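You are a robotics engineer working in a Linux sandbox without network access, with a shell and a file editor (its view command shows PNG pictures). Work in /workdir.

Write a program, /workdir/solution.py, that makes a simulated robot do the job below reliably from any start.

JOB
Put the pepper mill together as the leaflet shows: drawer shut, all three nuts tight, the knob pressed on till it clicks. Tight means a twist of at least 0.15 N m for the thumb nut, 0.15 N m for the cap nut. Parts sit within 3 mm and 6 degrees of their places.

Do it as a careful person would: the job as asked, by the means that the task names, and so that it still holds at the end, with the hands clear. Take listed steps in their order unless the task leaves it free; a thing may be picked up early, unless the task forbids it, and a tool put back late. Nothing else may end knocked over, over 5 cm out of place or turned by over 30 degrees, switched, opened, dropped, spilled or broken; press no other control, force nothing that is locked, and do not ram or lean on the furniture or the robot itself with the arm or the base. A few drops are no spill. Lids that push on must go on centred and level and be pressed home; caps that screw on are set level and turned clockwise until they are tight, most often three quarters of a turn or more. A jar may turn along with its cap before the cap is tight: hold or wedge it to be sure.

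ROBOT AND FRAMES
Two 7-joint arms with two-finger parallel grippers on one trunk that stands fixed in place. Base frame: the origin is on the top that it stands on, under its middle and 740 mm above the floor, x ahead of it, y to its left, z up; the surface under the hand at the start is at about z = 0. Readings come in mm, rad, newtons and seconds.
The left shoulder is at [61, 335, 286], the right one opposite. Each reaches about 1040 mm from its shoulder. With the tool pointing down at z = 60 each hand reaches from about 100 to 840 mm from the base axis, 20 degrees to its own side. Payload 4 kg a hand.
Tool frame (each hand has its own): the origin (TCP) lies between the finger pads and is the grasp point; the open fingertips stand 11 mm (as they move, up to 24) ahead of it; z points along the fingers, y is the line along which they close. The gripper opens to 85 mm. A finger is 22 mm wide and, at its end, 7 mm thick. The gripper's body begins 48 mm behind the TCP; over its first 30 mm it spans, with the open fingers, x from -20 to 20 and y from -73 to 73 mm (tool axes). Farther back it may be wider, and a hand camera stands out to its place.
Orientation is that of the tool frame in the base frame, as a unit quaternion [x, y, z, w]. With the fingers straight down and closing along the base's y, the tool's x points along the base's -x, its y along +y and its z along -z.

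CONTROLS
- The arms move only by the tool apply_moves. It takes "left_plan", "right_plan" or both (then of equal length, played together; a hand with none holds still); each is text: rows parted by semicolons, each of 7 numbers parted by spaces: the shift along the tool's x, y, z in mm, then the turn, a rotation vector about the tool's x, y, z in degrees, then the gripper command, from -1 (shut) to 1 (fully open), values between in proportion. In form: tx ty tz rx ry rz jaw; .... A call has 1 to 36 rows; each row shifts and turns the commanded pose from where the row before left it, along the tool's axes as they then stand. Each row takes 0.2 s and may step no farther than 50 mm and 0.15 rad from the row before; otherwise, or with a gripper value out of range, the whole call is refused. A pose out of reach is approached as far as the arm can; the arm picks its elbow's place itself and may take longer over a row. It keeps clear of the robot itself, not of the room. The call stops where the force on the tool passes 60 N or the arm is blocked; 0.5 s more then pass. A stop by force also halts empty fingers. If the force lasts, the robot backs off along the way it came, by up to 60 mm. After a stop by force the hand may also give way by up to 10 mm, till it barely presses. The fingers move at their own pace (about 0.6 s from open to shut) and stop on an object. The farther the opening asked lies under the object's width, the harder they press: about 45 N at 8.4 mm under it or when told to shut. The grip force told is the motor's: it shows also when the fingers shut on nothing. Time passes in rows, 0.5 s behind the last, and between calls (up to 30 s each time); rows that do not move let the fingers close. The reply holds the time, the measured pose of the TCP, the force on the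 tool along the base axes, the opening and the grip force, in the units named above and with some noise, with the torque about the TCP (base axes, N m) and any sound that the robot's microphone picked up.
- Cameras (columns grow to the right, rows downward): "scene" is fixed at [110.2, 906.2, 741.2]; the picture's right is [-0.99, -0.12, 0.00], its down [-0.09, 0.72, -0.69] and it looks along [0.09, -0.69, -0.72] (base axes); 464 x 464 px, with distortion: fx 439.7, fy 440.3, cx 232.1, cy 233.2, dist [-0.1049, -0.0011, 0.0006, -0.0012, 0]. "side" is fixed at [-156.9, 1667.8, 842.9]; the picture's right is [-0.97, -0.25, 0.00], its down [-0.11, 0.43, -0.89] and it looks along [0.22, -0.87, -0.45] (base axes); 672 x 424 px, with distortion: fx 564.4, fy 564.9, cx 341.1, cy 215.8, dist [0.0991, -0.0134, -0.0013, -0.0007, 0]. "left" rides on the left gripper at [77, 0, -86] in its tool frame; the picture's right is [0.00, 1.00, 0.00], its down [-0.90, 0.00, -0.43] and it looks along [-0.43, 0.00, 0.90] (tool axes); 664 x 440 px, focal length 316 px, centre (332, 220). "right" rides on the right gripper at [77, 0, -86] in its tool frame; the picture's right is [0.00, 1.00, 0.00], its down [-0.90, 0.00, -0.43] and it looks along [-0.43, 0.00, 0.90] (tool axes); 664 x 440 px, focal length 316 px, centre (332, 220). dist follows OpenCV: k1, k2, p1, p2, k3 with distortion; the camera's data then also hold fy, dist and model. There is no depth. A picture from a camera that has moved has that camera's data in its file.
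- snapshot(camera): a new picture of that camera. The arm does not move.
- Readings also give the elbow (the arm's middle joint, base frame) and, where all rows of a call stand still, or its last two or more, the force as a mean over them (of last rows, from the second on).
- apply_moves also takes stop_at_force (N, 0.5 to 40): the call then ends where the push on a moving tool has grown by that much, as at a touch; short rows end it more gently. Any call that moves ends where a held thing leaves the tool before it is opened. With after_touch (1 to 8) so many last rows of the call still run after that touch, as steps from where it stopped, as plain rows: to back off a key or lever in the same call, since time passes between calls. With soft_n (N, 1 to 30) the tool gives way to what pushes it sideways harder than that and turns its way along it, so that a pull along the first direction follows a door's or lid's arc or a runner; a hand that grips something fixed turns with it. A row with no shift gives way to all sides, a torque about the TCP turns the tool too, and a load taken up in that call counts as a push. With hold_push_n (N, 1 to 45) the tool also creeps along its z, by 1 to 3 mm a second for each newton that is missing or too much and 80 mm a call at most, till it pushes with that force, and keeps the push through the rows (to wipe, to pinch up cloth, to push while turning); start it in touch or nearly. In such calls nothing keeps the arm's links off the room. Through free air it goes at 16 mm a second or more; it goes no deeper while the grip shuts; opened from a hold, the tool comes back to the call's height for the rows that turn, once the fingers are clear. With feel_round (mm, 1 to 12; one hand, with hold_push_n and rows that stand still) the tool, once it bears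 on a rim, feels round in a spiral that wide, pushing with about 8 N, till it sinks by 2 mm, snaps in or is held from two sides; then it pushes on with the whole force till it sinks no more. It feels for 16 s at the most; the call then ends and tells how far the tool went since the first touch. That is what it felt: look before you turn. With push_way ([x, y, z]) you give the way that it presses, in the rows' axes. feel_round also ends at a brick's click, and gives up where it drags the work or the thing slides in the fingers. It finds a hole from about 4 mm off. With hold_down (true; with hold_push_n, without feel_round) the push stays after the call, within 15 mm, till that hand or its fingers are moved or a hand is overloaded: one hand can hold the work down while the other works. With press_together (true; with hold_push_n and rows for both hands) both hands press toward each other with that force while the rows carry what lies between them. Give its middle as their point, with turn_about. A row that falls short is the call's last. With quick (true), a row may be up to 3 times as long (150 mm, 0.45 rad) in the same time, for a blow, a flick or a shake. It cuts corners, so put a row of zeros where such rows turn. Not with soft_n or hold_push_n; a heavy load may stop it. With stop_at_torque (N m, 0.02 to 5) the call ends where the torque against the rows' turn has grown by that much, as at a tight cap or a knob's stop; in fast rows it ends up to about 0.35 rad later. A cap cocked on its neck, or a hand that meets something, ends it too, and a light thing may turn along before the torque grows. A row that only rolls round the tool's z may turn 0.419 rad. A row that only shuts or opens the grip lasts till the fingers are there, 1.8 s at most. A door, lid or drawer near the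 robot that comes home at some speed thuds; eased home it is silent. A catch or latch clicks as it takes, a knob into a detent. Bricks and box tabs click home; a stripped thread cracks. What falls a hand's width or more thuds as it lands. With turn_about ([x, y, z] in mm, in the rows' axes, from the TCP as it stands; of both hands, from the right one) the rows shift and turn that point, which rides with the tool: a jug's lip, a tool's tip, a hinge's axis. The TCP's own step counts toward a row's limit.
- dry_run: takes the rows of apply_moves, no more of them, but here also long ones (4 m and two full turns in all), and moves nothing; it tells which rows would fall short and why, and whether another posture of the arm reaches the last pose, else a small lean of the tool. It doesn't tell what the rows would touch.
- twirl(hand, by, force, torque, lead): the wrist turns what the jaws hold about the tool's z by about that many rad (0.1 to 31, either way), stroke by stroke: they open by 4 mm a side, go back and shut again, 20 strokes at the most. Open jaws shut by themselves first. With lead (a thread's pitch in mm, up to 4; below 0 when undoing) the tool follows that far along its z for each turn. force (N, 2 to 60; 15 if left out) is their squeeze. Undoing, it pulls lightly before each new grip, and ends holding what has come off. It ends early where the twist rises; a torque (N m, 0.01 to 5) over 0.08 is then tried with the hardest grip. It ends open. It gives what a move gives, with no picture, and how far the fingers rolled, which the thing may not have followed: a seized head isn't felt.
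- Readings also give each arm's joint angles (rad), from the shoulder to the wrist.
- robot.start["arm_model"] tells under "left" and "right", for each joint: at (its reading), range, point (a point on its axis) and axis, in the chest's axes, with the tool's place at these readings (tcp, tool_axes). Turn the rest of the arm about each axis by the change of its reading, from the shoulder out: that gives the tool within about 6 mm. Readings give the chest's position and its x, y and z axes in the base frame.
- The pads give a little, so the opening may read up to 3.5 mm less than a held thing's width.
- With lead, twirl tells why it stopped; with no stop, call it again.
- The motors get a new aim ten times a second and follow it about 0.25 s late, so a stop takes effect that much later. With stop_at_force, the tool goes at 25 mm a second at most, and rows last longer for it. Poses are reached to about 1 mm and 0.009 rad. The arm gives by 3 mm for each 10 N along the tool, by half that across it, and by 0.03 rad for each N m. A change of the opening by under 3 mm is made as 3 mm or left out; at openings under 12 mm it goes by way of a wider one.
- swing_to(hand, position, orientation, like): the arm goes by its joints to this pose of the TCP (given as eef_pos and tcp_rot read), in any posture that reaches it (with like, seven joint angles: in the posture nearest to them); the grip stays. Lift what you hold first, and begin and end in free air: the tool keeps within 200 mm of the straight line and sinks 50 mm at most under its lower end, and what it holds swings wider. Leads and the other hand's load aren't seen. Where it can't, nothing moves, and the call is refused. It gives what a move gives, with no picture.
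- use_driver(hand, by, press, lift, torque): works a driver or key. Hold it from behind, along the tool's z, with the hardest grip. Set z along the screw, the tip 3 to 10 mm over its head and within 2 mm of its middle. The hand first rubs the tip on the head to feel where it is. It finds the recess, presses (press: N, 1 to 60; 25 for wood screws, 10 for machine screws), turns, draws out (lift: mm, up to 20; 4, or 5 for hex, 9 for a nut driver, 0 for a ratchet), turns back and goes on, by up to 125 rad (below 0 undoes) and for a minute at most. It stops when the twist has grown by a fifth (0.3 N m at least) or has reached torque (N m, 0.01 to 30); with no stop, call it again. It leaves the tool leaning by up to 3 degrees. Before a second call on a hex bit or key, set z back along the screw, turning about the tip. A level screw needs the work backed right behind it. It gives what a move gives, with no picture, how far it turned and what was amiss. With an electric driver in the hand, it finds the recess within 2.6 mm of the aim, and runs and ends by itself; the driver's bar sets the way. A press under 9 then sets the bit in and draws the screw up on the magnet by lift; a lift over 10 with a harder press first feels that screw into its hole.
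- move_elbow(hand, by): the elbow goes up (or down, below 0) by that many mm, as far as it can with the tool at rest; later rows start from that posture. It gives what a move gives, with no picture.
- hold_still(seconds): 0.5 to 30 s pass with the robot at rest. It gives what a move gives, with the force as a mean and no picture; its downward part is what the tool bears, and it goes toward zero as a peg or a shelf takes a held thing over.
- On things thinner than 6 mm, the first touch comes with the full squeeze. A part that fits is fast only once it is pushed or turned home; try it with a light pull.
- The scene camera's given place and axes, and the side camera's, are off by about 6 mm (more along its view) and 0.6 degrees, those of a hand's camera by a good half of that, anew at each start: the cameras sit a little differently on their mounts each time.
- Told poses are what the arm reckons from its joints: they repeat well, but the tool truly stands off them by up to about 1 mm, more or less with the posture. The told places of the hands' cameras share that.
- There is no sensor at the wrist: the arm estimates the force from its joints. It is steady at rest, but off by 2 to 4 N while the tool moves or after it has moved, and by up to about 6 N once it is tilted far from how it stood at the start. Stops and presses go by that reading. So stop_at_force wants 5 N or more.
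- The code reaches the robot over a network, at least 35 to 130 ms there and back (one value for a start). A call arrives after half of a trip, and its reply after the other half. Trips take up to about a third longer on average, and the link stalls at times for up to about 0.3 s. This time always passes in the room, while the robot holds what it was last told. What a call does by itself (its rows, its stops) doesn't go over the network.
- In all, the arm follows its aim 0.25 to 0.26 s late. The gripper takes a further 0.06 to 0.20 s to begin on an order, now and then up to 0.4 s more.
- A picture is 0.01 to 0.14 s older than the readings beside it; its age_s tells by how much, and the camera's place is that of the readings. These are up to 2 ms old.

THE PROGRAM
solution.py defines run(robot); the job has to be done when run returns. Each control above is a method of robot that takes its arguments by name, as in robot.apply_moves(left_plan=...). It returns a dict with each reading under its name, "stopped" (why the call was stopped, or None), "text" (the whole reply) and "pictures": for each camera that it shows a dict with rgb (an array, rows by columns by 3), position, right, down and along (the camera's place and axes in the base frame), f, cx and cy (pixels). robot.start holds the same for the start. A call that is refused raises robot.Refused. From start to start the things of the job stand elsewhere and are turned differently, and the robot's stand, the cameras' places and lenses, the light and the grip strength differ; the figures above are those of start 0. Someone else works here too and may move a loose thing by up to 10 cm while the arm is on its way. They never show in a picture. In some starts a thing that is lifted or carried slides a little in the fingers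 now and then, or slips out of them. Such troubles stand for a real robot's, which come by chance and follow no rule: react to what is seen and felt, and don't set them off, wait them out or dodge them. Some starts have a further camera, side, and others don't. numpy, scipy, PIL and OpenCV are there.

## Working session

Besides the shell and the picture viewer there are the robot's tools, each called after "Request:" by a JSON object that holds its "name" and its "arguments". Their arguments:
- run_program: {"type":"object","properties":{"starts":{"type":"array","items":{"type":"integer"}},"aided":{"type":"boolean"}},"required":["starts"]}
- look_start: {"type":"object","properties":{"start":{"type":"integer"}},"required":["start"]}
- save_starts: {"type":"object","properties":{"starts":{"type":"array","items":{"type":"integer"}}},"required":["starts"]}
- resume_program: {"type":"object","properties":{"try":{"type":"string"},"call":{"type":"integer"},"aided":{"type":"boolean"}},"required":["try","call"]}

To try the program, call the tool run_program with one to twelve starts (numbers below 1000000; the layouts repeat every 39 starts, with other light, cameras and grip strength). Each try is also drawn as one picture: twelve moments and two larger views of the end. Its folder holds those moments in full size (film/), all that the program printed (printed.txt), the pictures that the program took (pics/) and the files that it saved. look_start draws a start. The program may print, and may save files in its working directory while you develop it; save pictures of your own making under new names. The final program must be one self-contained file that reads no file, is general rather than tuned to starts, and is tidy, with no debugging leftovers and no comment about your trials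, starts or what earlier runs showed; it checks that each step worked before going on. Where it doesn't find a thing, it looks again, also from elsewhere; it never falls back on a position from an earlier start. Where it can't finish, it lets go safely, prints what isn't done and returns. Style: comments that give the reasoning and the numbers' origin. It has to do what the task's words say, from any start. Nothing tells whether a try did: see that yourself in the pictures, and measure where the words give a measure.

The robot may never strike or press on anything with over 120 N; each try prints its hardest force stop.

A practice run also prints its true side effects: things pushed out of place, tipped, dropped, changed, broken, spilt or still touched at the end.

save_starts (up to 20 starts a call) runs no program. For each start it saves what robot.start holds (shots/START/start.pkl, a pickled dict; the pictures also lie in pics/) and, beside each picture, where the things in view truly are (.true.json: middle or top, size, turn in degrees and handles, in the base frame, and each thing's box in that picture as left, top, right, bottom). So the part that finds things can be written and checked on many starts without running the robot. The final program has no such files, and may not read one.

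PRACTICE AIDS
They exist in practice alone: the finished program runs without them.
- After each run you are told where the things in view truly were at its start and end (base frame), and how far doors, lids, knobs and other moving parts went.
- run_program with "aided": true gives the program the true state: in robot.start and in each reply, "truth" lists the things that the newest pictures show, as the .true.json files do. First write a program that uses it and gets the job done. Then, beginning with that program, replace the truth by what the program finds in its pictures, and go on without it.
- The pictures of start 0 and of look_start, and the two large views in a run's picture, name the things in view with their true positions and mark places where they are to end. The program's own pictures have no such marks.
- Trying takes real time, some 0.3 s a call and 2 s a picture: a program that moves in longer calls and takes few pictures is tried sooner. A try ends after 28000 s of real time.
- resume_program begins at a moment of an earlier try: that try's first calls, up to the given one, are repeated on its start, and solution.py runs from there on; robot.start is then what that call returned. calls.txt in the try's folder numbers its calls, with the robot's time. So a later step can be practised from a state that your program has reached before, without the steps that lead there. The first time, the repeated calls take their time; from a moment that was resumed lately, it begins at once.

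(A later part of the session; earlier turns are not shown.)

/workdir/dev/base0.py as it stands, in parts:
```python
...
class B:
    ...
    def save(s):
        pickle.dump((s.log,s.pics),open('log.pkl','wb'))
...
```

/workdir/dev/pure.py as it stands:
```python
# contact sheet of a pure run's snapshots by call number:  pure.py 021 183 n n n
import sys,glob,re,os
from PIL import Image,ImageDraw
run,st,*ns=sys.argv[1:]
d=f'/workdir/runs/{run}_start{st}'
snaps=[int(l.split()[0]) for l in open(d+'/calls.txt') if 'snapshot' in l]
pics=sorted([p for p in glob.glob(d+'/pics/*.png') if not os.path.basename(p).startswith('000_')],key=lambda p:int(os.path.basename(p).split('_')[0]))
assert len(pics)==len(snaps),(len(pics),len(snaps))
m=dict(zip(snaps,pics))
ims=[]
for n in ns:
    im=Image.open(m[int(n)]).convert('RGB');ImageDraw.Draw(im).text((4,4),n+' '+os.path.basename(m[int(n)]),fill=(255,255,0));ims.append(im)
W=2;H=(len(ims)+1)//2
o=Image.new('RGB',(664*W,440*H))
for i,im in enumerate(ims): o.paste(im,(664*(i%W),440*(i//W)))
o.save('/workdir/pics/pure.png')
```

```bash
cd /workdir && grep -n calib runs/022_start183/log.txt; sed -n '/===== slide_drawer/,$p' runs/022_start183/log.txt | cut -c1-220; sed -n 1,200p src/40_hand.py
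```

```text
12:   # ===== calibrate
54:   # calib [-0.71, -0.1, -1.17, 0.03, -0.08, -0.1] [251.54, 108.17, -0.0, 0.01, -0.1, 135.63] [0.93, 0.96, 0.93, 0.94]
69:   # calib [-2.45, -0.65, -1.36, -0.3, 0.19, 0.17] [252.23, 108.47, -0.0, 0.04, -0.1, 135.34] [0.87, 0.9, 0.86, 0.85]
99:   # ===== calibrate
   # ===== slide_drawer
84 172s apply l [99.9, -131.6, 67.7] yaw-90.3 tilt0.3 F[0.5, 1.3, -0.6] Tz-0.15 w33.5 q3=-0.04 q7=0.05 
85 176s swing l [82.4, 61.1, 239.9] yaw-41.8 tilt0.1 F[0.4, 1.4, -1.0] Tz-0.11 w33.5 q3=-0.01 q7=-0.75 
86 179s swing l [282.0, 125.3, 190.7] yaw46.7 tilt0.1 F[-0.9, -0.8, -0.3] Tz0.03 w33.5 q3=0.01 q7=-1.55 
87 182s swing l [386.1, 330.4, 138.4] yaw135.4 tilt0.2 F[0.3, 0.7, 0.9] Tz-0.09 w33.5 q3=0.05 q7=-2.33 
88 182s apply l [385.7, 330.1, 138.1] yaw135.3 tilt0.2 F[0.6, 0.4, 0.7] Tz-0.14 w33.5 q3=0.05 q7=-2.33 
89 snap left
   # spot thumb nut 2*
   # loose drawer [0.88] [0.2, -1.1, -0.2] 0
90 185s apply l [386.8, 328.8, 78.1] yaw135.3 tilt0.3 F[1.0, 0.6, 1.3] Tz-0.13 w33.5 q3=0.05 q7=-2.31 
91 186s apply l [387.1, 328.9, 78.6] yaw135.3 tilt0.2 F[1.0, 0.4, 1.0] Tz-0.16 w33.5 q3=0.05 q7=-2.31 
92 snap left
   # loose drawer [0.82] [0.1, -1.5, -0.2] 0
93 188s apply l [387.2, 329.0, 73.4] yaw135.3 tilt0.2 F[1.4, 0.9, 0.8] Tz-0.06 w33.5 q3=0.04 q7=-2.31 
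94 190s apply l {'stop_at_force': 10}[387.3, 329.0, 38.3] yaw135.3 tilt0.3 F[0.2, 0.3, 2.0] Tz-0.08 w33.5 q3=0.02 q7=-2.31 
95 192s apply l [387.2, 329.0, 38.3] yaw135.8 tilt0.3 F[-0.3, 0.1, 1.9] Tz-0.18 w17.6 q3=0.03 q7=-2.32 
96 192s apply l [386.7, 329.0, 78.1] yaw135.8 tilt0.3 F[-0.2, 1.0, -1.3] Tz0.00 w17.6 q3=0.05 q7=-2.32 
97 196s swing l [233.0, 88.5, 300.0] yaw45.5 tilt0.4 F[1.0, 1.8, -0.7] Tz-0.13 w17.6 q3=-0.09 q7=-1.74 
98 198s swing l [232.8, 88.9, 179.9] yaw45.3 tilt0.2 F[-0.2, 0.3, -1.3] Tz-0.04 w17.6 q3=-0.02 q7=-1.74 
99 198s apply l [233.0, 88.6, 180.3] yaw45.3 tilt0.2 F[0.1, 0.2, -1.2] Tz-0.04 w17.6 q3=-0.02 q7=-1.74 
100 snap left
   # load drawer True 0.87 0.87 [0.74, -0.22, -0.12] [-0.29, 0.09, -0.33] before [-1.5, -1.3, -0.4] 1 after [-1.2, -0.6, -0.2]
   # case [0.95, 0.95] moved [0.42, 0.65, 0.41] [-1.4, 0.3, -0.5] 
101 202s swing l [379.5, 240.2, 219.7] yaw46.0 tilt0.5 F[0.0, -0.9, -0.7] Tz-0.08 w17.6 q3=0.02 q7=-1.06 
102 204s swing l [379.8, 239.4, 122.9] yaw46.0 tilt0.5 F[0.7, 0.5, 0.6] Tz0.00 w17.6 q3=0.02 q7=-1.05 
103 205s apply l [380.2, 240.6, 55.1] yaw46.0 tilt0.5 F[-0.8, -0.4, 0.7] Tz-0.01 w17.6 q3=0.02 q7=-1.03 
104 206s apply l [380.3, 240.6, 55.5] yaw46.0 tilt0.5 F[-0.8, -0.7, 0.8] Tz-0.02 w17.6 q3=0.02 q7=-1.03 
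105 snap left
   # load drawer True 0.86 0.87 [0.48, 0.01, 0.08] [-0.53, 0.01, -0.09] before [-0.6, -1.2, 0.5] 0 after [-0.4, -1.0, 0.5]
106 207s apply l [377.0, 236.9, 55.3] yaw46.0 tilt0.8 F[-0.4, 0.7, -0.1] Tz-0.03 w17.6 q3=0.02 q7=-1.04 
107 208s apply l [376.2, 236.7, 50.1] yaw46.0 tilt0.8 F[0.4, 0.8, 0.0] Tz0.03 w17.6 q3=0.02 q7=-1.04 
108 210s apply l {'stop_at_force': 7}[361.1, 221.2, 50.9] yaw46.1 tilt0.8 F[1.9, 0.2, -2.3] Tz-0.16 w17.6 q3=0.02 q7=-1.09 
109 213s apply l [315.7, 173.4, 48.2] yaw46.2 tilt0.8 F[-0.7, 1.3, 0.1] Tz-0.05 w17.6 q3=0.04 q7=-1.25 
110 215s apply l [305.5, 162.6, 48.1] yaw46.2 tilt0.9 F[1.1, 1.9, 2.7] Tz-0.05 w17.6 q3=0.04 q7=-1.28 
111 216s apply l [305.3, 162.7, 47.1] yaw46.1 tilt0.9 F[-0.2, 1.0, 0.1] Tz-0.09 w33.1 q3=0.04 q7=-1.28 
112 217s apply l [305.2, 163.1, 107.9] yaw46.2 tilt0.7 F[0.7, -0.8, -0.7] Tz-0.15 w33.1 q3=0.08 q7=-1.31 
113 218s swing l [306.1, 164.4, 108.5] yaw45.6 tilt0.3 F[0.2, -0.6, -0.6] Tz-0.10 w33.5 q3=0.02 q7=-1.36 
114 219s apply l [306.1, 164.4, 108.4] yaw45.6 tilt0.3 F[0.5, -0.3, -0.6] Tz-0.12 w60.5 q3=0.02 q7=-1.36 
115 220s apply l [306.1, 164.4, 108.5] yaw45.6 tilt0.3 F[0.5, -0.4, -0.8] Tz-0.12 w60.5 q3=0.02 q7=-1.36 
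116 snap left
   # case [0.89, 0.29] moved [-1.84, 10.28, 1.72] [-1.3, -0.4, -0.5] 
   # fitted drawer 0.79 [-0.45, -8.95, -0.0, 0.0, -0.0, -0.0] true off [7.3, 7.0, 0.2] 0
117 222s apply l [306.1, 164.4, 108.4] yaw45.6 tilt0.3 F[0.4, -0.4, -0.7] Tz-0.11 w33.1 q3=0.02 q7=-1.36 
118 223s apply l [304.6, 163.8, 103.0] yaw47.2 tilt0.3 F[0.7, -0.2, -0.2] Tz-0.04 w33.1 q3=0.03 q7=-1.38 
119 226s apply l {'stop_at_force': 10}[305.1, 163.5, 48.1] yaw47.2 tilt0.3 F[0.9, 0.3, 0.1] Tz-0.06 w33.1 q3=0.02 q7=-1.37 
120 227s apply l [304.9, 163.6, 48.1] yaw47.6 tilt0.3 F[0.6, 0.1, 0.0] Tz0.00 w17.6 q3=0.02 q7=-1.37 
121 229s apply l [298.2, 156.7, 48.4] yaw47.6 tilt0.3 F[4.1, 3.3, -0.1] Tz-0.09 w17.6 q3=0.03 q7=-1.40 
122 230s apply l [298.2, 156.7, 48.3] yaw47.6 tilt0.3 F[2.4, 1.4, -0.4] Tz-0.05 w33.1 q3=0.03 q7=-1.40 
123 232s apply l [297.4, 156.7, 109.3] yaw47.6 tilt0.2 F[0.7, 0.5, -1.7] Tz-0.04 w33.5 q3=0.05 q7=-1.42 
124 232s swing l [298.8, 156.9, 107.9] yaw47.5 tilt0.1 F[0.1, 0.5, -1.1] Tz-0.10 w33.1 q3=0.01 q7=-1.44 
125 234s apply l [298.8, 156.9, 107.9] yaw47.5 tilt0.3 F[0.1, 0.4, -0.9] Tz-0.13 w60.5 q3=0.01 q7=-1.44 
126 234s apply l [298.8, 156.9, 107.9] yaw47.6 tilt0.3 F[0.2, 0.4, -1.0] Tz-0.13 w60.5 q3=0.01 q7=-1.44 
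127 snap left
   # case [0.87, 0.87] moved [-0.43, 1.15, 0.05] [-0.7, -1.5, -0.5] 
   # fitted drawer 0.96 [-0.12, -0.48, 0.0, -0.0, -0.0, -0.0] true off [1.7, 1.2, 0.2] 0
   # ===== stack ring burr
   # PRINT time cap
   # real 420.44 cpu 33.21


# ----------------------------------------------------------------------------
# Moving the hands
# ----------------------------------------------------------------------------

class Trouble(Exception):
    """A step did not work as planned; it may be tried again."""


class Refusal(Trouble):
    """The robot would not make a move."""


class Stuck(Exception):
    """Trying again is of no use."""


class Room:
    """What is known of the table: the parts, the leaflet and both hands."""

    def __init__(self, robot):
        self.robot, self.readings = robot, robot.start
        self.parts, self.leaflet, self.berth = mill_parts(), None, None
        self.proven = []  # points where something has stood, so that there is table
        self.chance, self.misses = np.random.default_rng(0), 0
        self.case = self.parts["case"]
        self.mounts = {name: MOUNT.copy() for name in HANDS}
        self.tables = {}  # the table's colour in each hand's camera
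        self.heard = ""   # the sounds that the microphone has picked up
        self.hands = [Hand(self, name) for name in HANDS]

    def other(self, hand):
        return self.hands[hand is self.hands[0]]

    def resting(self, but=()):
        """The parts whose places are known and that are in no hand."""
        held = [hand.load for hand in self.hands]
        return [p for p in self.parts.values() if p.found and p not in held and p not in but]

    def fitted(self):
        return [p for p in self.parts.values() if p.seat is not None]

    def set_pose(self, part, T):
        """A part's pose is new. If it is the case, what is fitted has moved with it."""
        part.pose = T
        for fitted in self.fitted():
            fitted.pose = self.case.pose @ fitted.seat

    def set_seat(self, part, seat):
        part.seat, part.pose = seat, self.case.pose @ seat

    @contextmanager
    def supposing(self, poses):
        """For planning: the parts stand at these poses for a while (None: they are gone)."""
        real = {part: (part.pose, part.found) for part in poses}
        try:
            for part, T in poses.items():
                part.pose, part.found = T, T is not None
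            yield
        finally:
            for part in poses:
                part.pose, part.found = real[part]

    def whim(self, count):
        """Chance costs that grow with each miss, so that a step isn't tried the same way again."""
        return 2.0 * self.misses * self.chance.random(count)

    def from_fixed(self, points):
        gap = from_mast(points)
        return gap if self.leaflet is None else np.minimum(gap, from_leaflet(points, self.leaflet))

    def from_furniture(self, points):
        return np.min([self.from_fixed(points)] + [hand.from_column(points) for hand in self.hands], 0)

    def clearance(self, hand, Q, carried, but=(), under_way=False):
        """Least free mm round an arm and what rides on its tool, for each row of joint angles.

        Parts are known to a mm or two, the room and the robot's own shape only to about 10. At work the
        fingers may come close to the table, and the other arm is sent away; under way both count in full.
        """
        centres, radii = hand.arm.balls(Q, carried)
        other, heights = self.other(hand), centres[..., 2]
        gap = np.minimum(self.from_fixed(centres), other.from_column(centres)) - 10
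        gap[:, UPPER_BALLS:] = np.minimum(gap[:, UPPER_BALLS:], hand.from_column(centres[:, UPPER_BALLS:]) - 10)
        gap[:, :LINK_BALLS] -= 10  # the elbow strays a little from the planned posture
        if under_way:
            gap = np.min([gap, heights, from_balls(centres, *other.arm.balls(other.joints[None], other.carried()))], 0)
        gap[heights - radii < 0.5] = -99
        low = heights - radii < 200
        for part in self.resting(but):
            gap[low] = np.minimum(gap[low], from_part(centres[low], part) - 1)
        return (gap - radii).min(1)


def load_balls(part, held):
    """Points all over a part's outside, in the frame of the tool that holds it."""
    return np.c_[carry(held, part.shape.sparse), np.zeros(len(part.shape.sparse))]


class Hand:
    """One arm with its gripper and camera."""

    def __init__(self, room, name):
        self.room, self.name, start = room, name, room.robot.start
        self.arm = Arm(start["arm_model"][name], np.array(start["chest position"]))
        # Rows go on from the commanded pose. The joints stick within 0.7 mm of it, so
        # correcting from the measured pose would only add that error a second time.
        self.aim = self.tool
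        self.asked = 85.0      # the opening that the fingers are told
        self.load = None       # the part in the fingers
        self.held = None       # its pose in the tool frame
        self.gripped = 0.0     # the opening with which it was taken
        self.way_out = None    # the place in free air from which it went in among things
        self.trail = []        # the postures from which its swings have started
        self.barred = []       # places to which it has found no way
        self.parked = False    # high up, out of the other hand's way
        self.steadying = False  # it holds the work for the other hand
        self.calibrated = False

    def reading(self, what):
        return np.array(self.room.readings[f"{self.name}_{what}"], float)

    @property
    def tool(self):
        return pose(self.reading("eef_pos"), Rotation.from_quat(self.reading("tcp_rot")).as_matrix())

    @property
    def joints(self):
        return self.reading("joint angles")

    @property
    def opening(self):
        return float(self.reading("width"))

    def from_column(self, points):
        return from_rod(points, self.arm.shoulder * (1, 1, 0), self.arm.shoulder, 50)

    def carried(self):
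        balls = gripper_balls(max(self.opening, self.asked))
        return balls if self.load is None else np.r_[balls, load_balls(self.load, self.held)]

    def call(self, control, **arguments):
        try:
            self.room.readings = getattr(self.room.robot, control)(**arguments)
        except self.room.robot.Refused as refusal:
            raise Refusal(f"{control} was refused: {refusal}") from None
        self.room.heard += "".join(line for line in self.room.readings["text"].split("\n") if "heard" in line)
        return self.room.readings

    def check_load(self):
        if self.load is not None and self.opening < 0.6 * self.gripped:
            part, self.load = self.load, None
            part.pose, part.found, part.unsure = self.tool @ self.held, False, True
            raise Trouble(f"the {part.name} has slipped out of the {self.name} hand")

    def rows(self, steps, **options):
        """Plays steps (mm and rad in the tool's axes); the reply of the last call made."""
        jaw = np.clip(self.asked / 42.5 - 1, -1, 1)
        text = [" ".join(f"{v:.4f}" for v in (*s[:3], *np.degrees(s[3:]), jaw)) for s in steps]
        for first in range(0, len(text), 36):
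            reply = self.call("apply_moves", **{f"{self.name}_plan": "; ".join(text[first:first + 36])}, **options)
            if reply["stopped"]:
                break
        return reply

    def line(self, goal, pace=25.0, **options):
        """Straight to a pose at pace mm a row; whether it got there without a stop."""
        start, whole = self.aim, step_of(inv(self.aim) @ goal)
        count = int(max(norm(whole[:3]) / pace, norm(whole[3:]) / 0.1)) + 1
        steps = [np.r_[Rotation.from_rotvec(-whole[3:] * i / count).apply(whole[:3]), whole[3:]] / count
                 for i in range(count)]
        stopped = self.rows(steps, **options)["stopped"]
        self.aim = goal
        if stopped:  # the commanded pose stays on the line, as far along as the tool got
            way = whole * (1, 1, 1, 1e4, 1e4, 1e4)
            self.aim = start @ nudge(whole * (step_of(inv(start) @ self.tool) @ way) / (whole @ way + 1e-9))
        self.check_load()
        return not stopped

    def reach(self, goal, what):
        """Brings the open fingers round a thing, slowly enough to stop at a light touch."""
        if not self.line(goal, 4, stop_at_force=10):
            raise Trouble(f"the fingers met something on their way to {what}")

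    def fingers(self, opening):
        opening = min(opening, 85.0)
        if opening != self.asked:
            self.asked = opening
            self.rows([np.zeros(6)])

    def look(self, place=None):
        if place is not None and not np.allclose(place, self.aim, atol=0.01):
            self.line(place, 15)
        self.line(self.aim)  # a row at rest, as the picture is up to 0.14 s older than the readings
        picture = self.room.robot.snapshot(camera=self.name)["pictures"][self.name]
        return View(picture["rgb"], self.name, self.tool, self.opening, self.room.mounts)

    def effort(self, Q, start=None):
        """Seconds to get to each posture: a swing takes 2.9 s for each rad of the joint that goes farthest."""
```

```bash
cd /workdir && cp /tmp/final_a.py solution.py && python3 dev/pure.py 021 183 308 314 325 328 383 389 400 403; grep snapshot runs/021_start183/calls.txt | awk '$1>400 && $1<720 {printf "%s(%d) ",$1,$2}'
```

```text
403(683) 407(696) 414(714) 419(723) 423(732) 426(736) 432(755) 435(759) 443(777) 446(783) 452(789) 456(795) 460(802) 465(818) 468(822) 475(833) 480(839) 491(853) 495(863) 498(867) 501(870) 504(876) 511(890) 514(894) 518(901) 523(912) 526(918) 529(923) 533(930) 536(938) 543(951) 547(965) 550(968) 558(990) 564(1002) 569(1019) 573(1026) 576(1030) 579(1034) 582(1038) 585(1041) 589(1050) 592(1053) 598(1072) 601(1076) 608(1088) 614(1096) 618(1102) 623(1112) 627(1123) 630(1126) 638(1140) 643(1147) 654(1162) 665(1175) 669(1188) 672(1192) 679(1202) 685(1209) 689(1213) 692(1217) 699(1226) 702(1229) 708(1237) 712(1241) 715(1245) Traceback (most recent call last):
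  File "/workdir/dev/pure.py", line 12, in <module>
    im=Image.open(m[int(n)]).convert('RGB');ImageDraw.Draw(im).text((4,4),n+' '+os.path.basename(m[int(n)]),fill=(255,255,0));ims.append(im)
                  ~^^^^^^^^
KeyError: 383
```

View /workdir/pics/pure.png

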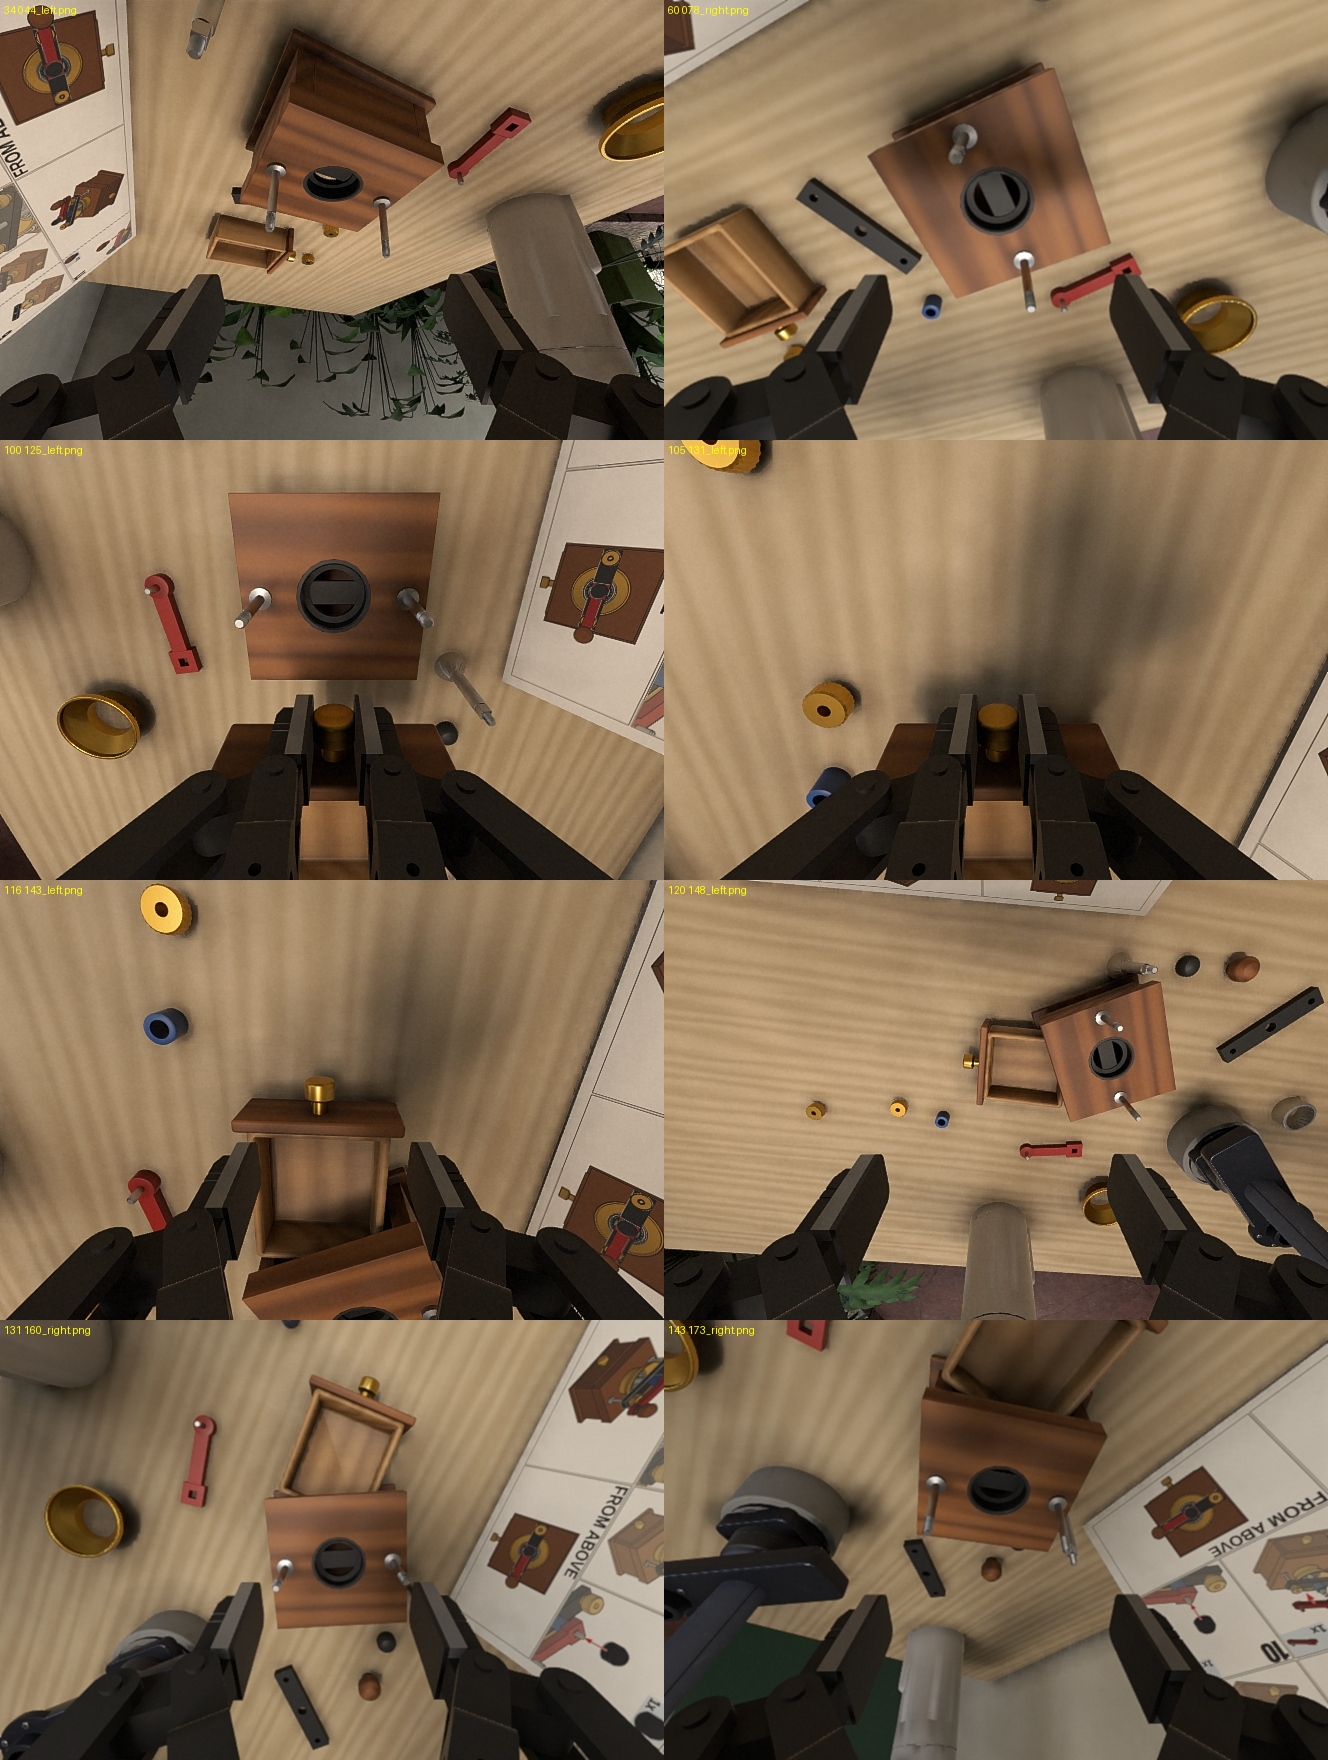

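```bash
cd /workdir && python3 dev/pure.py 021 183 308 314 325 328 384 400 480 491 && python3 -c "
from PIL import Image
im=Image.open('pics/pure.png');im.resize((996,1320),Image.LANCZOS).save('pics/pure.png')"
for r in 014 015 016 017 018; do for d in runs/${r}_start*; do [ -f $d/log.txt ] || continue; echo "${d#runs/} $(sed -n '/===== slide_drawer/,/===== stack/p' $d/log.txt | awk "/stop_at_force': 7/{f=1} f&&/# case/{print; f=0} /PRINT/{print}" | sed 's/.*moved//; s/ *# //; s/\] \[.*/]/' | tr '\n' ' ' | cut -c1-170)"; done; done
```

```text
014_start41 
014_start42 
014_start44 
014_start46 
014_start48 
014_start49 
014_start51  [-0.79, 2.78, 0.97] 
014_start53  [-0.33, 1.1, -0.02] 
014_start57   [-0.12, 0.83, -0.21] 
014_start58  [0.72, 1.03, 0.01] 
014_start62  [0.21, 0.67, -0.11] 
014_start64  [0.27, 2.89, -0.69] 
015_start42 
015_start44 
015_start49 
015_start53  [-0.3, 1.49, 0.78] 
015_start66  [0.32, 0.79, 0.09] 
015_start68 PRINT slide_drawer: the drawer has slipped out of the left hand  [-0.19, 0.77, 0.05] 
015_start70  [0.02, 1.11, -0.26] 
015_start77  [0.38, 0.57, -0.08] 
015_start79   [0.32, 0.76, -0.01] 
015_start80  [0.34, 0.53, 0.07] 
015_start81  [-0.04, 1.83, -0.13] 
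015_start85  [-0.38, 1.3, 0.23] 
016_start109 PRINT slide_drawer: the drawer has slid in the fingers  [0.25, 1.24, -0.37] 
016_start66  [0.41, 0.73, 0.08] 
016_start78  [-0.49, 0.81, -0.15] 
016_start82  [0.46, 6.04, -1.26] 
016_start83 PRINT slide_drawer: the drawer is not where it was  [-0.61, 3.26, 1.01] 
016_start84  [0.25, 1.45, -0.55] 
016_start86  [-0.41, 1.01, 0.05] 
016_start87  [-0.11, 0.94, 0.09] 
016_start88  [0.03, 1.46, 0.6] 
016_start89  [1.05, 4.87, -1.39] 
016_start90  [0.0, 0.0, 0.0] PRINT slide_drawer: the case is not where it was PRINT Stopping, as not found: case. Not done: drawer, ring burr, shaft, hopper, bridge, thumb nut 1, thu
016_start95  [-0.9, 3.44, 0.77] 
017_start109  [0.49, 3.15, -1.05] 
017_start56  [0.7, 6.32, -1.02] 
017_start68  [0.01, 0.62, 0.05] 
017_start90 PRINT slide_drawer: the drawer is not where it was  [0.82, 5.42, -1.24] 
018_start117  [-0.02, 1.14, -0.17] 
018_start130  [0.03, 1.7, -0.46] 
018_start131  [-0.29, 0.79, 0.12] 
018_start132  [-0.43, 0.82, -0.02] 
018_start133  [0.11, 0.65, -0.13] 
018_start135  [1.97, 8.89, -1.39] 
018_start137  [-0.12, 0.82, 0.0] 
018_start139  [-1.07, 8.38, 1.24] 
018_start141  [0.17, 0.82, -0.23] 
018_start143  [0.4, 0.38, -0.12] 
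018_start145  [0.28, 4.29, -0.47] 
018_start147  [0.22, 0.74, 0.09] 
```

View /workdir/pics/pure.png

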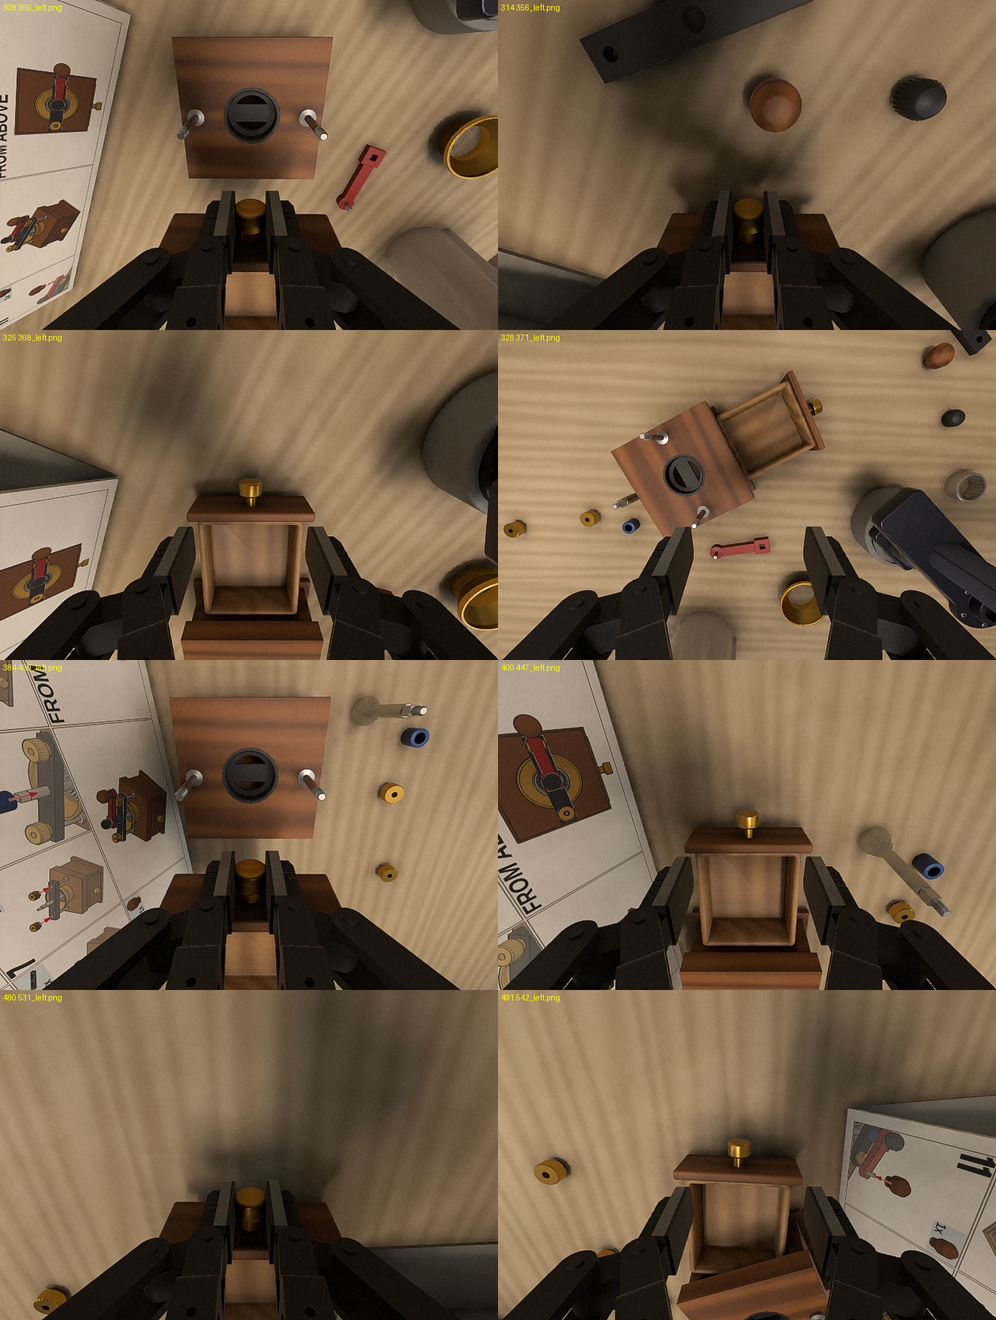

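```bash
cd /workdir && sed -n 200,400p src/40_hand.py; awk '$1>270 && $1<378 {printf "%s:%d:%s ",$1,$2,substr($4,1,3)}' runs/021_start157/calls.txt
```

```text
        """Seconds to get to each posture: a swing takes 2.9 s for each rad of the joint that goes farthest."""
        return 2.9 * np.abs(Q - (self.joints if start is None else start)).max(-1)

    def stations(self, start, goal, more):
        """Postures to go by: over both ends, drawn in toward the shoulder, and so many more at random."""
        ends = self.arm.chain(np.array([start, goal]))[2]
        above = [shift(z=z - T[2, 3]) @ T for T in ends for z in (160, 220, 300, 400) if z > T[2, 3] + 5]
        outs = [heading(T[:3, 3] - self.arm.hand * T[:3, 2] - self.arm.shoulder) for T in ends]
        drawn_in = [self.outward(out, radius, z) for out in outs for radius, z in ((270, 240), (250, 420), (420, 400))]
        Q, usable = self.arm.solve(above + drawn_in)
        Q[len(above):, 6] = np.repeat(np.linspace(start[6], goal[6], 4)[1:3], 3)
        Q = np.r_[[start, goal], Q[usable]]
        chance = self.room.chance
        spread = chance.random((more, 1)) * (0.6, 0.5, 0, 0.5, 0.4, 0.4, 1.0)
        others = Q[chance.integers(np.resize([2, len(Q)], more))] + chance.normal(size=(more, 7)) * spread
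        return np.r_[Q, np.clip(others, *self.arm.limits.T)]

    def route(self, goal, spare, more):
        """Postures that lead to the goal's, the joints moving evenly between them, with so many mm to spare."""
        nodes, carried = self.stations(self.joints, goal, more), self.carried()
        at_ends = self.room.clearance(self, nodes[:2], carried, under_way=True)

        def clear(Q):  # near an end that has less room, it is enough to be gaining some
            wanted = (at_ends - 1 + 50 * np.abs(Q[:, None] - nodes[:2])[..., :6].max(-1)).min(1)
            return self.room.clearance(self, Q, carried, under_way=True) > np.minimum(wanted, spare)

        queue, done = [(0.0, 0.0, [0])], set(np.flatnonzero(~clear(nodes)))
        while queue:
            _, spent, path = heapq.heappop(queue)
            here, a, b = path[-1], nodes[path[-2:][0]], nodes[path[-1]]
            count = int(max(np.abs(b - a)[:6].max() / 0.025, abs(b[6] - a[6]) / 0.12)) + 2
            if here in done or not clear(np.linspace(a, b, count)).all():
                continue
            if here == 1:
                return nodes[path]
            done.add(here)
            for k in set(range(len(nodes))) - done:
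                cost = spent + 0.8 + self.effort(nodes[k], b)
                heapq.heappush(queue, (cost + self.effort(goal, nodes[k]), cost, path + [k]))
        return None

    def swing(self, path):
        for a, b in zip(path, path[1:]):
            # Over 1.3 rad an arc would leave the 200 mm within which swing_to keeps to even joint moves.
            for q in np.linspace(a, b, int(max(np.abs(b - a)[:6].max() / 1.3, abs(b[6] - a[6]) / 2.8)) + 2)[1:]:
                T, start = self.arm.chain(q[None])[2][0], self.joints
                stopped = self.call("swing_to", hand=self.name, position=T[:3, 3].tolist(), like=q.tolist(),
                                    orientation=Rotation.from_matrix(T[:3, :3]).as_quat().tolist())["stopped"]
                self.aim, self.parked = self.tool if stopped else T, False
                self.trail.append(start)
                self.check_load()
                if stopped:
                    raise Trouble(f"the {self.name} hand was stopped on its way: {stopped}")

    def back_out(self):
        if self.way_out is not None and norm(self.way_out - self.aim[:3, 3]) > 4:
            self.line(pose(self.way_out, self.aim[:3, :3]))
        self.way_out = None

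    def retreat(self):
        """Goes back by one swing if that way is still clear, as the robot has allowed it before."""
        if self.trail:
            *earlier, last = self.trail
            gaps = self.room.clearance(self, np.linspace(self.joints, last, 50), self.carried(), under_way=True)
            if gaps.min() > min(gaps[0] - 1, 10):
                with suppress(Refusal):
                    self.swing([self.joints, last])
                    self.trail = earlier

    def posture(self, goal):
        Q, usable = self.arm.solve(goal)
        if not usable[0]:
            raise Trouble(f"a pose is out of the {self.name} hand's reach")
        return Q[0]

    def travel(self, goal):
        """Through free air to a posture. Swings keep the planned postures; rows would not."""
        self.back_out()
        # The robot refuses ways that pass close by itself; a wider one may do.
        for spare, more in ((15, 0), (35, 120), (55, 160), (15, 160), (5, 160)):
            path = self.route(goal, spare, more)
            if path is not None:
                try:
                    return self.swing(path)
                except Refusal:
                    if more:
                        self.retreat()
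        self.barred.append(self.arm.chain(goal[None])[2][0, :3, 3])
        raise Trouble(f"no clear way for the {self.name} hand")

    def rate(self, tools, carried, but=()):
        """Postures for poses of the tool, and their clearance: far below zero where out of reach."""
        Q, usable = self.arm.solve(tools, spare=0.04)
        gaps = np.full(len(Q), -999.0)
        if usable.any():
            gaps[usable] = self.room.clearance(self, Q[usable], carried, but)
        return Q, gaps

    def outward(self, bearing, radius, z, tilt=0.0):
        """A pose of the tool on a bearing from its shoulder, with the camera outermost."""
        return tool_down(carry(standing(*self.arm.shoulder[:2], bearing), (radius, 0, z)), bearing, tilt)

    def park(self, work):
        """Goes high up, as far as need be from the postures in which the other arm is to work."""
        other, bearings = self.room.other(self), np.sign(self.arm.shoulder[1]) * np.arange(-45, 61, 15)
        Q, usable = self.arm.solve([self.outward(bearing, *place) for bearing in bearings
                                    for place in ((240, 420, 0), (190, 560, 20))])
        Q[:, 6] = np.clip(0, self.joints[6] - 1, self.joints[6] + 1)
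        Q = np.r_[[self.joints], Q[usable & (self.room.clearance(self, Q, self.carried()) > 20)]]
        centres, radii = self.arm.balls(Q, self.carried())
        apart = (from_balls(centres, *other.arm.balls(work, other.carried())) - radii)[:, 5:].min(1)
        # A working elbow strays by up to 200 mm. The upper arms' roots, which can't make way, are left out.
        costs = self.effort(Q) + np.maximum(240 - apart, 0) ** 2 / 600
        costs[0] += -15 if self.parked else 999
        if costs.argmin():
            self.travel(Q[costs.argmin()])
            self.parked = True

    def go(self, goal):
        """Travels to a pose, the other hand out of the way; what follows is undone by going back to that pose."""
        posture, other = self.posture(goal), self.room.other(self)
        self.back_out()
        if not other.steadying:
            other.park(np.linspace(self.joints, posture, 4))
        self.travel(posture)
        self.way_out = goal[:3, 3]
271:424:app 272:426:app 273:427:app 274:428:app 275:431:swi 276:434:swi 277:435:app 278:435:sna 279:436:app 280:437:app 281:437:sna 282:438:app 283:446:app 284:449:app 285:450:app 286:451:app 287:452:app 288:453:app 289:453:sna 290:455:app 291:459:swi 292:462:swi 293:466:swi 294:467:app 295:467:sna 296:469:app 297:470:app 298:470:sna 299:471:app 300:474:app 301:475:app 302:476:app 303:479:swi 304:480:app 305:480:sna 306:481:app 307:482:app 308:482:sna 309:483:app 310:486:app 311:487:app 312:488:app 313:489:app 314:489:sna 315:492:swi 316:494:swi 317:497:swi 318:500:swi 319:501:app 320:502:app 321:502:sna 322:504:app 323:568:twi 324:569:app 325:574:swi 326:579:swi 327:584:swi 328:585:app 329:585:app 330:585:sna 331:588:app 332:650:twi 333:651:app 334:655:swi 335:661:swi 336:662:app 337:662:app 338:662:sna 339:664:app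 340:666:swi 341:668:swi 342:671:swi 343:672:app 344:672:sna 345:674:app 346:675:app 347:675:sna 348:676:app 349:678:app 350:680:app 351:681:app 352:683:swi 353:687:swi 354:690:swi 355:693:swi 356:694:app 357:695:app 358:695:sna 359:698:swi 360:700:swi 361:701:app 362:702:app 363:702:sna 364:707:swi 365:709:swi 366:710:app 367:710:sna 368:713:swi 369:713:app 370:713:sna 371:717:swi 372:720:swi 373:721:app 374:721:sna 375:724:swi 376:727:swi 377:728:app 
```

```bash
cd /workdir && sed -n 260,520p src/80_steps.py
```

```text
        height = lower(hand, goals(hand.held)[k], within, tries)
        if height < within:
            return hand, height
        hand.line(shift(z=at(part.ledges[0] + 4)[2, 3] - hand.aim[2, 3]) @ hand.aim, 4)
    raise Trouble(f"the {part.name} catches {height:.0f} mm over its place")


def leave(room, hand, seat):
    """Lets go of a part on the mill and looks whether it stays as it should."""
    part = hand.load
    let_go(hand, 10)
    room.set_seat(part, seat)
    hand.back_out()
    view = hand.look()
    sight_case(room, view)
    # Its height has been felt, which tells it better than a picture does. The crank's end hangs down.
    seats = [seat @ turn(Y, droop) for droop in ((0, 5, 10) if part.name == "crank" else (0,))]
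    check_fitted(room, hand, view, part, (1, 1, 0.5, 1, 1, 3 * bool(part.symmetry)), seats)


def on_shaft(room, part, yaw=0.0):
    """A part's place on the case, centred on the shaft's top as that stands; the bridge must meet the posts too."""
    return standing(*room.parts["shaft"].seat[:2, 3] / (2 if part.name == "bridge" else 1), yaw, part.goal[2, 3])


def stack(room, name):
    """The parts that are simply set in or on: ring burr, shaft, hopper, bridge and spacer."""
    part = room.parts[name]

    def seat():
        return on_shaft(room, part) if SHAFT_TOP in part.ledges else part.goal

    if part.seat is None:
        hand, _ = bring(room, part, seat)
        if name == "bridge":  # the crank will lean the shaft toward +x, so the bridge's play is taken up the other way
            hand.line(pose(-1.2 * room.case.pose[:3, 0] + Z) @ hand.aim, 0.6)
        leave(room, hand, seat())
    part.done = True


def start_nut(room, nut):
    def seat():
        return on_shaft(room, nut) if SHAFT_TOP in nut.ledges else nut.goal

    if nut.seat is None:
        hand, height = bring(room, nut, seat, RUN_DOWN + 1.6)
        leave(room, hand, shift(z=height) @ seat())


def twist_borne(hand):
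    """Twists a nut clockwise with the hardest grip; the N m that it bears at rest, once the pads have crept."""
    hand.fingers(0)
    hand.line(hand.aim @ turn(Z, 22))
    twisted = hand.reading("wrist_torque")[2]
    hand.fingers(34)  # the arm stays at rest, so the reading's own error drops out
    return twisted - hand.reading("wrist_torque")[2]


def screw_down(room, hand, nut, tight=True):
    """Turns a nut down till it is tight, or else only till it is nearly on its seat."""
    whole, stopped, hard_turns = 2 * np.pi * RUN_DOWN, "", 0
    # A tight thumb nut may take the mill round with it. The cap nut doesn't, as the shaft turns freely in the case.
    turns = [nut.goal @ turn(Z, -angle) @ inv(nut.goal) for angle in range(8, 270, 8) if POST_TOP in nut.ledges]
    for _ in range(12):
        hand.go(turning_grip(hand, nut, nut.pose) @ shift(z=-30))
        hand.fingers(34)
        view, before = hand.look(), room.case.pose
        sight_case(room, view, turns)
        seated = check_fitted(room, hand, view, nut, (0.4, 0.4, 3, 0, 0, 0))[2, 3] - nut.goal[2, 3] < 3
        felt = "torque asked" in stopped or "too hard" in stopped or yaw_of(inv(before) @ room.case.pose) < -8
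        to_run = whole + (4 if tight else -4.5) - nut.wound
        if to_run < 1 and not tight:
            return
        hand.reach(turning_grip(hand, nut, nut.pose), f"the {nut.name}")
        # The twist is proven by the wrist's reading, by the whole mill turning along on the table (at about
        # 0.45 N m), or by the hardest grip slipping (at 0.01 N m for each newton, so at 0.22 with half the
        # nominal 45 N). That it must have done after four hard calls, as they make more turns than the 3 mm
        # of thread that the picture leaves in doubt.
        if seated and hard_turns and (felt or hard_turns > 3 or twist_borne(hand) > TIGHT):
            nut.done = True
            return
        # While the nut runs freely, a lighter grip drags the case about less.
        running = to_run > (7 if felt else 1) and not hard_turns
        force, by = (30, min(to_run, 31)) if running else (60, 5.5)
        reply = hand.call("twirl", hand=hand.name, by=float(by), force=force, torque=TWIST, lead=1.0)
        hand.aim, hand.asked, stopped = hand.tool, hand.opening, reply["stopped"] or ""
        nut.wound, hard_turns = nut.wound + reply["fingers rolled"], hard_turns + (not running)
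        left = max(whole - nut.wound, 0) / (2 * np.pi)
        room.set_seat(nut, shift(z=nut.goal[2, 3] + left - nut.seat[2, 3]) @ nut.seat)
    raise Trouble(f"the {nut.name} does not get tight")


def thumb_nuts(room):
    """The bridge rocks on the hopper's rim, so the first nut is only drawn tight when the second is down too."""
    first, second = room.parts["thumb nut 1"], room.parts["thumb nut 2"]
    for nut, tight in ((first, False), (second, True), (first, True)):
        if not nut.done:
            start_nut(room, nut)
            screw_down(room, turner_of(room, nut), nut, tight)


def set_square(room, hand, yaw):
    """Feels for the flats of the shaft's square and turns them to that heading on the case."""
    def at(angle, back=0.0):
        place = carry(room.parts["shaft"].pose, (0, 0, SQUARE_FOOT + 2.5 - SHAFT_FOOT))
        return tool_down(place, angle) @ shift(z=-tip_ahead(8) - back)

    middle = angle = heading(room.case.pose[:3, 3] - hand.arm.shoulder)
    guesses, misfit = middle + np.arange(-45, 45), np.zeros(90)
    hand.go(at(angle, NEAR))
    hand.fingers(20)
    sight_case(room, hand.look())
    for _ in range(8):
        hand.reach(at(angle), "the shaft")
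        hand.fingers(0)
        if hand.opening < 7.5:  # across the flats, within 4 degrees
            hand.line(at(angle + wrap(yaw_of(room.case.pose) + yaw - angle, 90)))
            return hand.fingers(20)
        off = np.radians(guesses - angle)
        misfit = misfit / 2 + (7 * (np.abs(np.cos(off)) + np.abs(np.sin(off))) - hand.opening) ** 2
        angle = guesses[misfit.argmin()]
        hand.fingers(20)
    raise Trouble("the flats of the shaft's square are not to be felt")


def planned(room, first=0.0):
    plan = crank_plan(room, first)
    if plan is None:
        raise Trouble("the hands have no room to hold the crank and turn the cap nut")
    return plan


def fit_crank(room):
    crank = room.parts["crank"]
    if crank.seat is None:
        hand, yaw, _ = planned(room)
        set_square(room, hand, yaw)
        leave(room, bring(room, crank, lambda: on_shaft(room, crank, yaw))[0], on_shaft(room, crank, yaw))
    crank.done = True


def turn_crank(room, hand, yaw):
    """Turns the crank by its hub to a heading on the case; returns the place of its pin there."""
    crank = room.parts["crank"]
    pin = (CRANK_REACH, 0, crank.shape.high[2] - 2)
    for _ in range(7):
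        view = look_down(room, hand, carry(crank.seat, pin))
        sight_crank(room, view)
        # Rolling by rows swings the elbow out, so the way is made in parts, each about the arm's own bearing.
        now, bearing = yaw_of(crank.seat), heading(crank.pose[:3, 3] - hand.arm.shoulder)
        by = np.clip(wrap(yaw - now), -70, 70)
        if abs(by) < 2:
            return sight_tip(room, view, carry(crank.seat, pin))
        grasp = min(fitting_grasps(crank), key=lambda g: abs(wrap(yaw_of(crank.pose @ g.tool) + by / 2 - bearing)))
        hand.go(crank.pose @ grasp.tool @ shift(z=-NEAR - 10))
        hand.reach(crank.pose @ grasp.tool, "the crank")
        hand.fingers(grasp.width - 4)
        room.set_seat(crank, crank_at(now + by))
        hand.line(crank.pose @ grasp.tool)
        hand.fingers(40)
    raise Trouble("the crank does not turn")


def fit_cap(room):
    """The shaft would turn along with the cap nut, so the other hand's fingers stand round the crank's end."""
    cap, crank = room.parts["cap nut"], room.parts["crank"]
    if cap.done:
        return
    if cap.seat is None:  # under the crank's weight the shaft has leant over
        view = look_down(room, turner_of(room, cap), SHAFT_TOP * Z)
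        sight_crank(room, view)
        room.set_seat(room.parts["shaft"], shift(*sight_tip(room, view, SQUARE_TOP * Z)[:2], SHAFT_FOOT))
        start_nut(room, cap)
    turner, yaw, grip = planned(room, yaw_of(crank.seat))
    turn_crank(room, turner, yaw)
    holder = room.other(turner)
    holder.go(crank.pose @ grip @ shift(z=-NEAR))
    holder.fingers(CAGE + 20)
    holder.reach(crank.pose @ grip, "the crank's end")
    holder.fingers(CAGE)
    holder.steadying = True
    try:
        screw_down(room, turner, cap)
    finally:
        holder.steadying = False
        holder.fingers(CAGE + 20)
        turner.park(holder.joints[None])
        holder.back_out()


def fit_knob(room):
    """The crank is first laid along the bridge, as the leaflet draws it."""
    knob, cap = room.parts["knob"], room.parts["cap nut"]
    if knob.seat is None:
        seat, room.heard = shift(*turn_crank(room, turner_of(room, cap), 0.0)[:2], SQUARE_TOP), ""
        hand, height = bring(room, knob, lambda: seat, 10)
        leave(room, hand, shift(z=height) @ seat)
    # Along the knob's sides the pads would slide, so the shut fingertips press on its top.
    for force in (28, 38):  # push fits take 24 N at the most
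        if "snap" not in room.heard:
            hand = min(turners(room, cap) or room.hands, key=lambda h: h.parked)
            top = np.r_[knob.pose[:2, 3], SQUARE_TOP + knob.shape.high[2]]
            tool = tool_down(top, heading(top - hand.arm.shoulder)) @ shift(z=-tip_ahead(0))
            hand.go(tool @ shift(z=-NEAR))
            hand.fingers(0)
            hand.line(tool @ shift(z=-12), 10)
            hand.line(tool @ shift(z=force / 2), 1, stop_at_force=force)  # the arm gives 3 mm for 10 N
            hand.back_out()
    if "snap" not in room.heard:
        raise Trouble("the knob has not clicked")
    room.set_seat(knob, shift(*knob.seat[:2, 3], SQUARE_TOP))
    knob.done = True
```

```bash
cd /workdir && python3 dev/pure.py 021 157 344 347 358 363 && cat runs/021_start157/calls.txt | sed -n 345,360p
```

```text
345 674.5 s apply_moves
346 675.2 s apply_moves
347 675.3 s snapshot
348 676.5 s apply_moves
349 678.8 s apply_moves
350 680.0 s apply_moves
351 681.0 s apply_moves
352 683.3 s swing_to
353 687.1 s swing_to
354 690.2 s swing_to
355 693.1 s swing_to
356 694.5 s apply_moves
357 695.3 s apply_moves
358 695.4 s snapshot
359 698.4 s swing_to
360 700.4 s swing_to
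```

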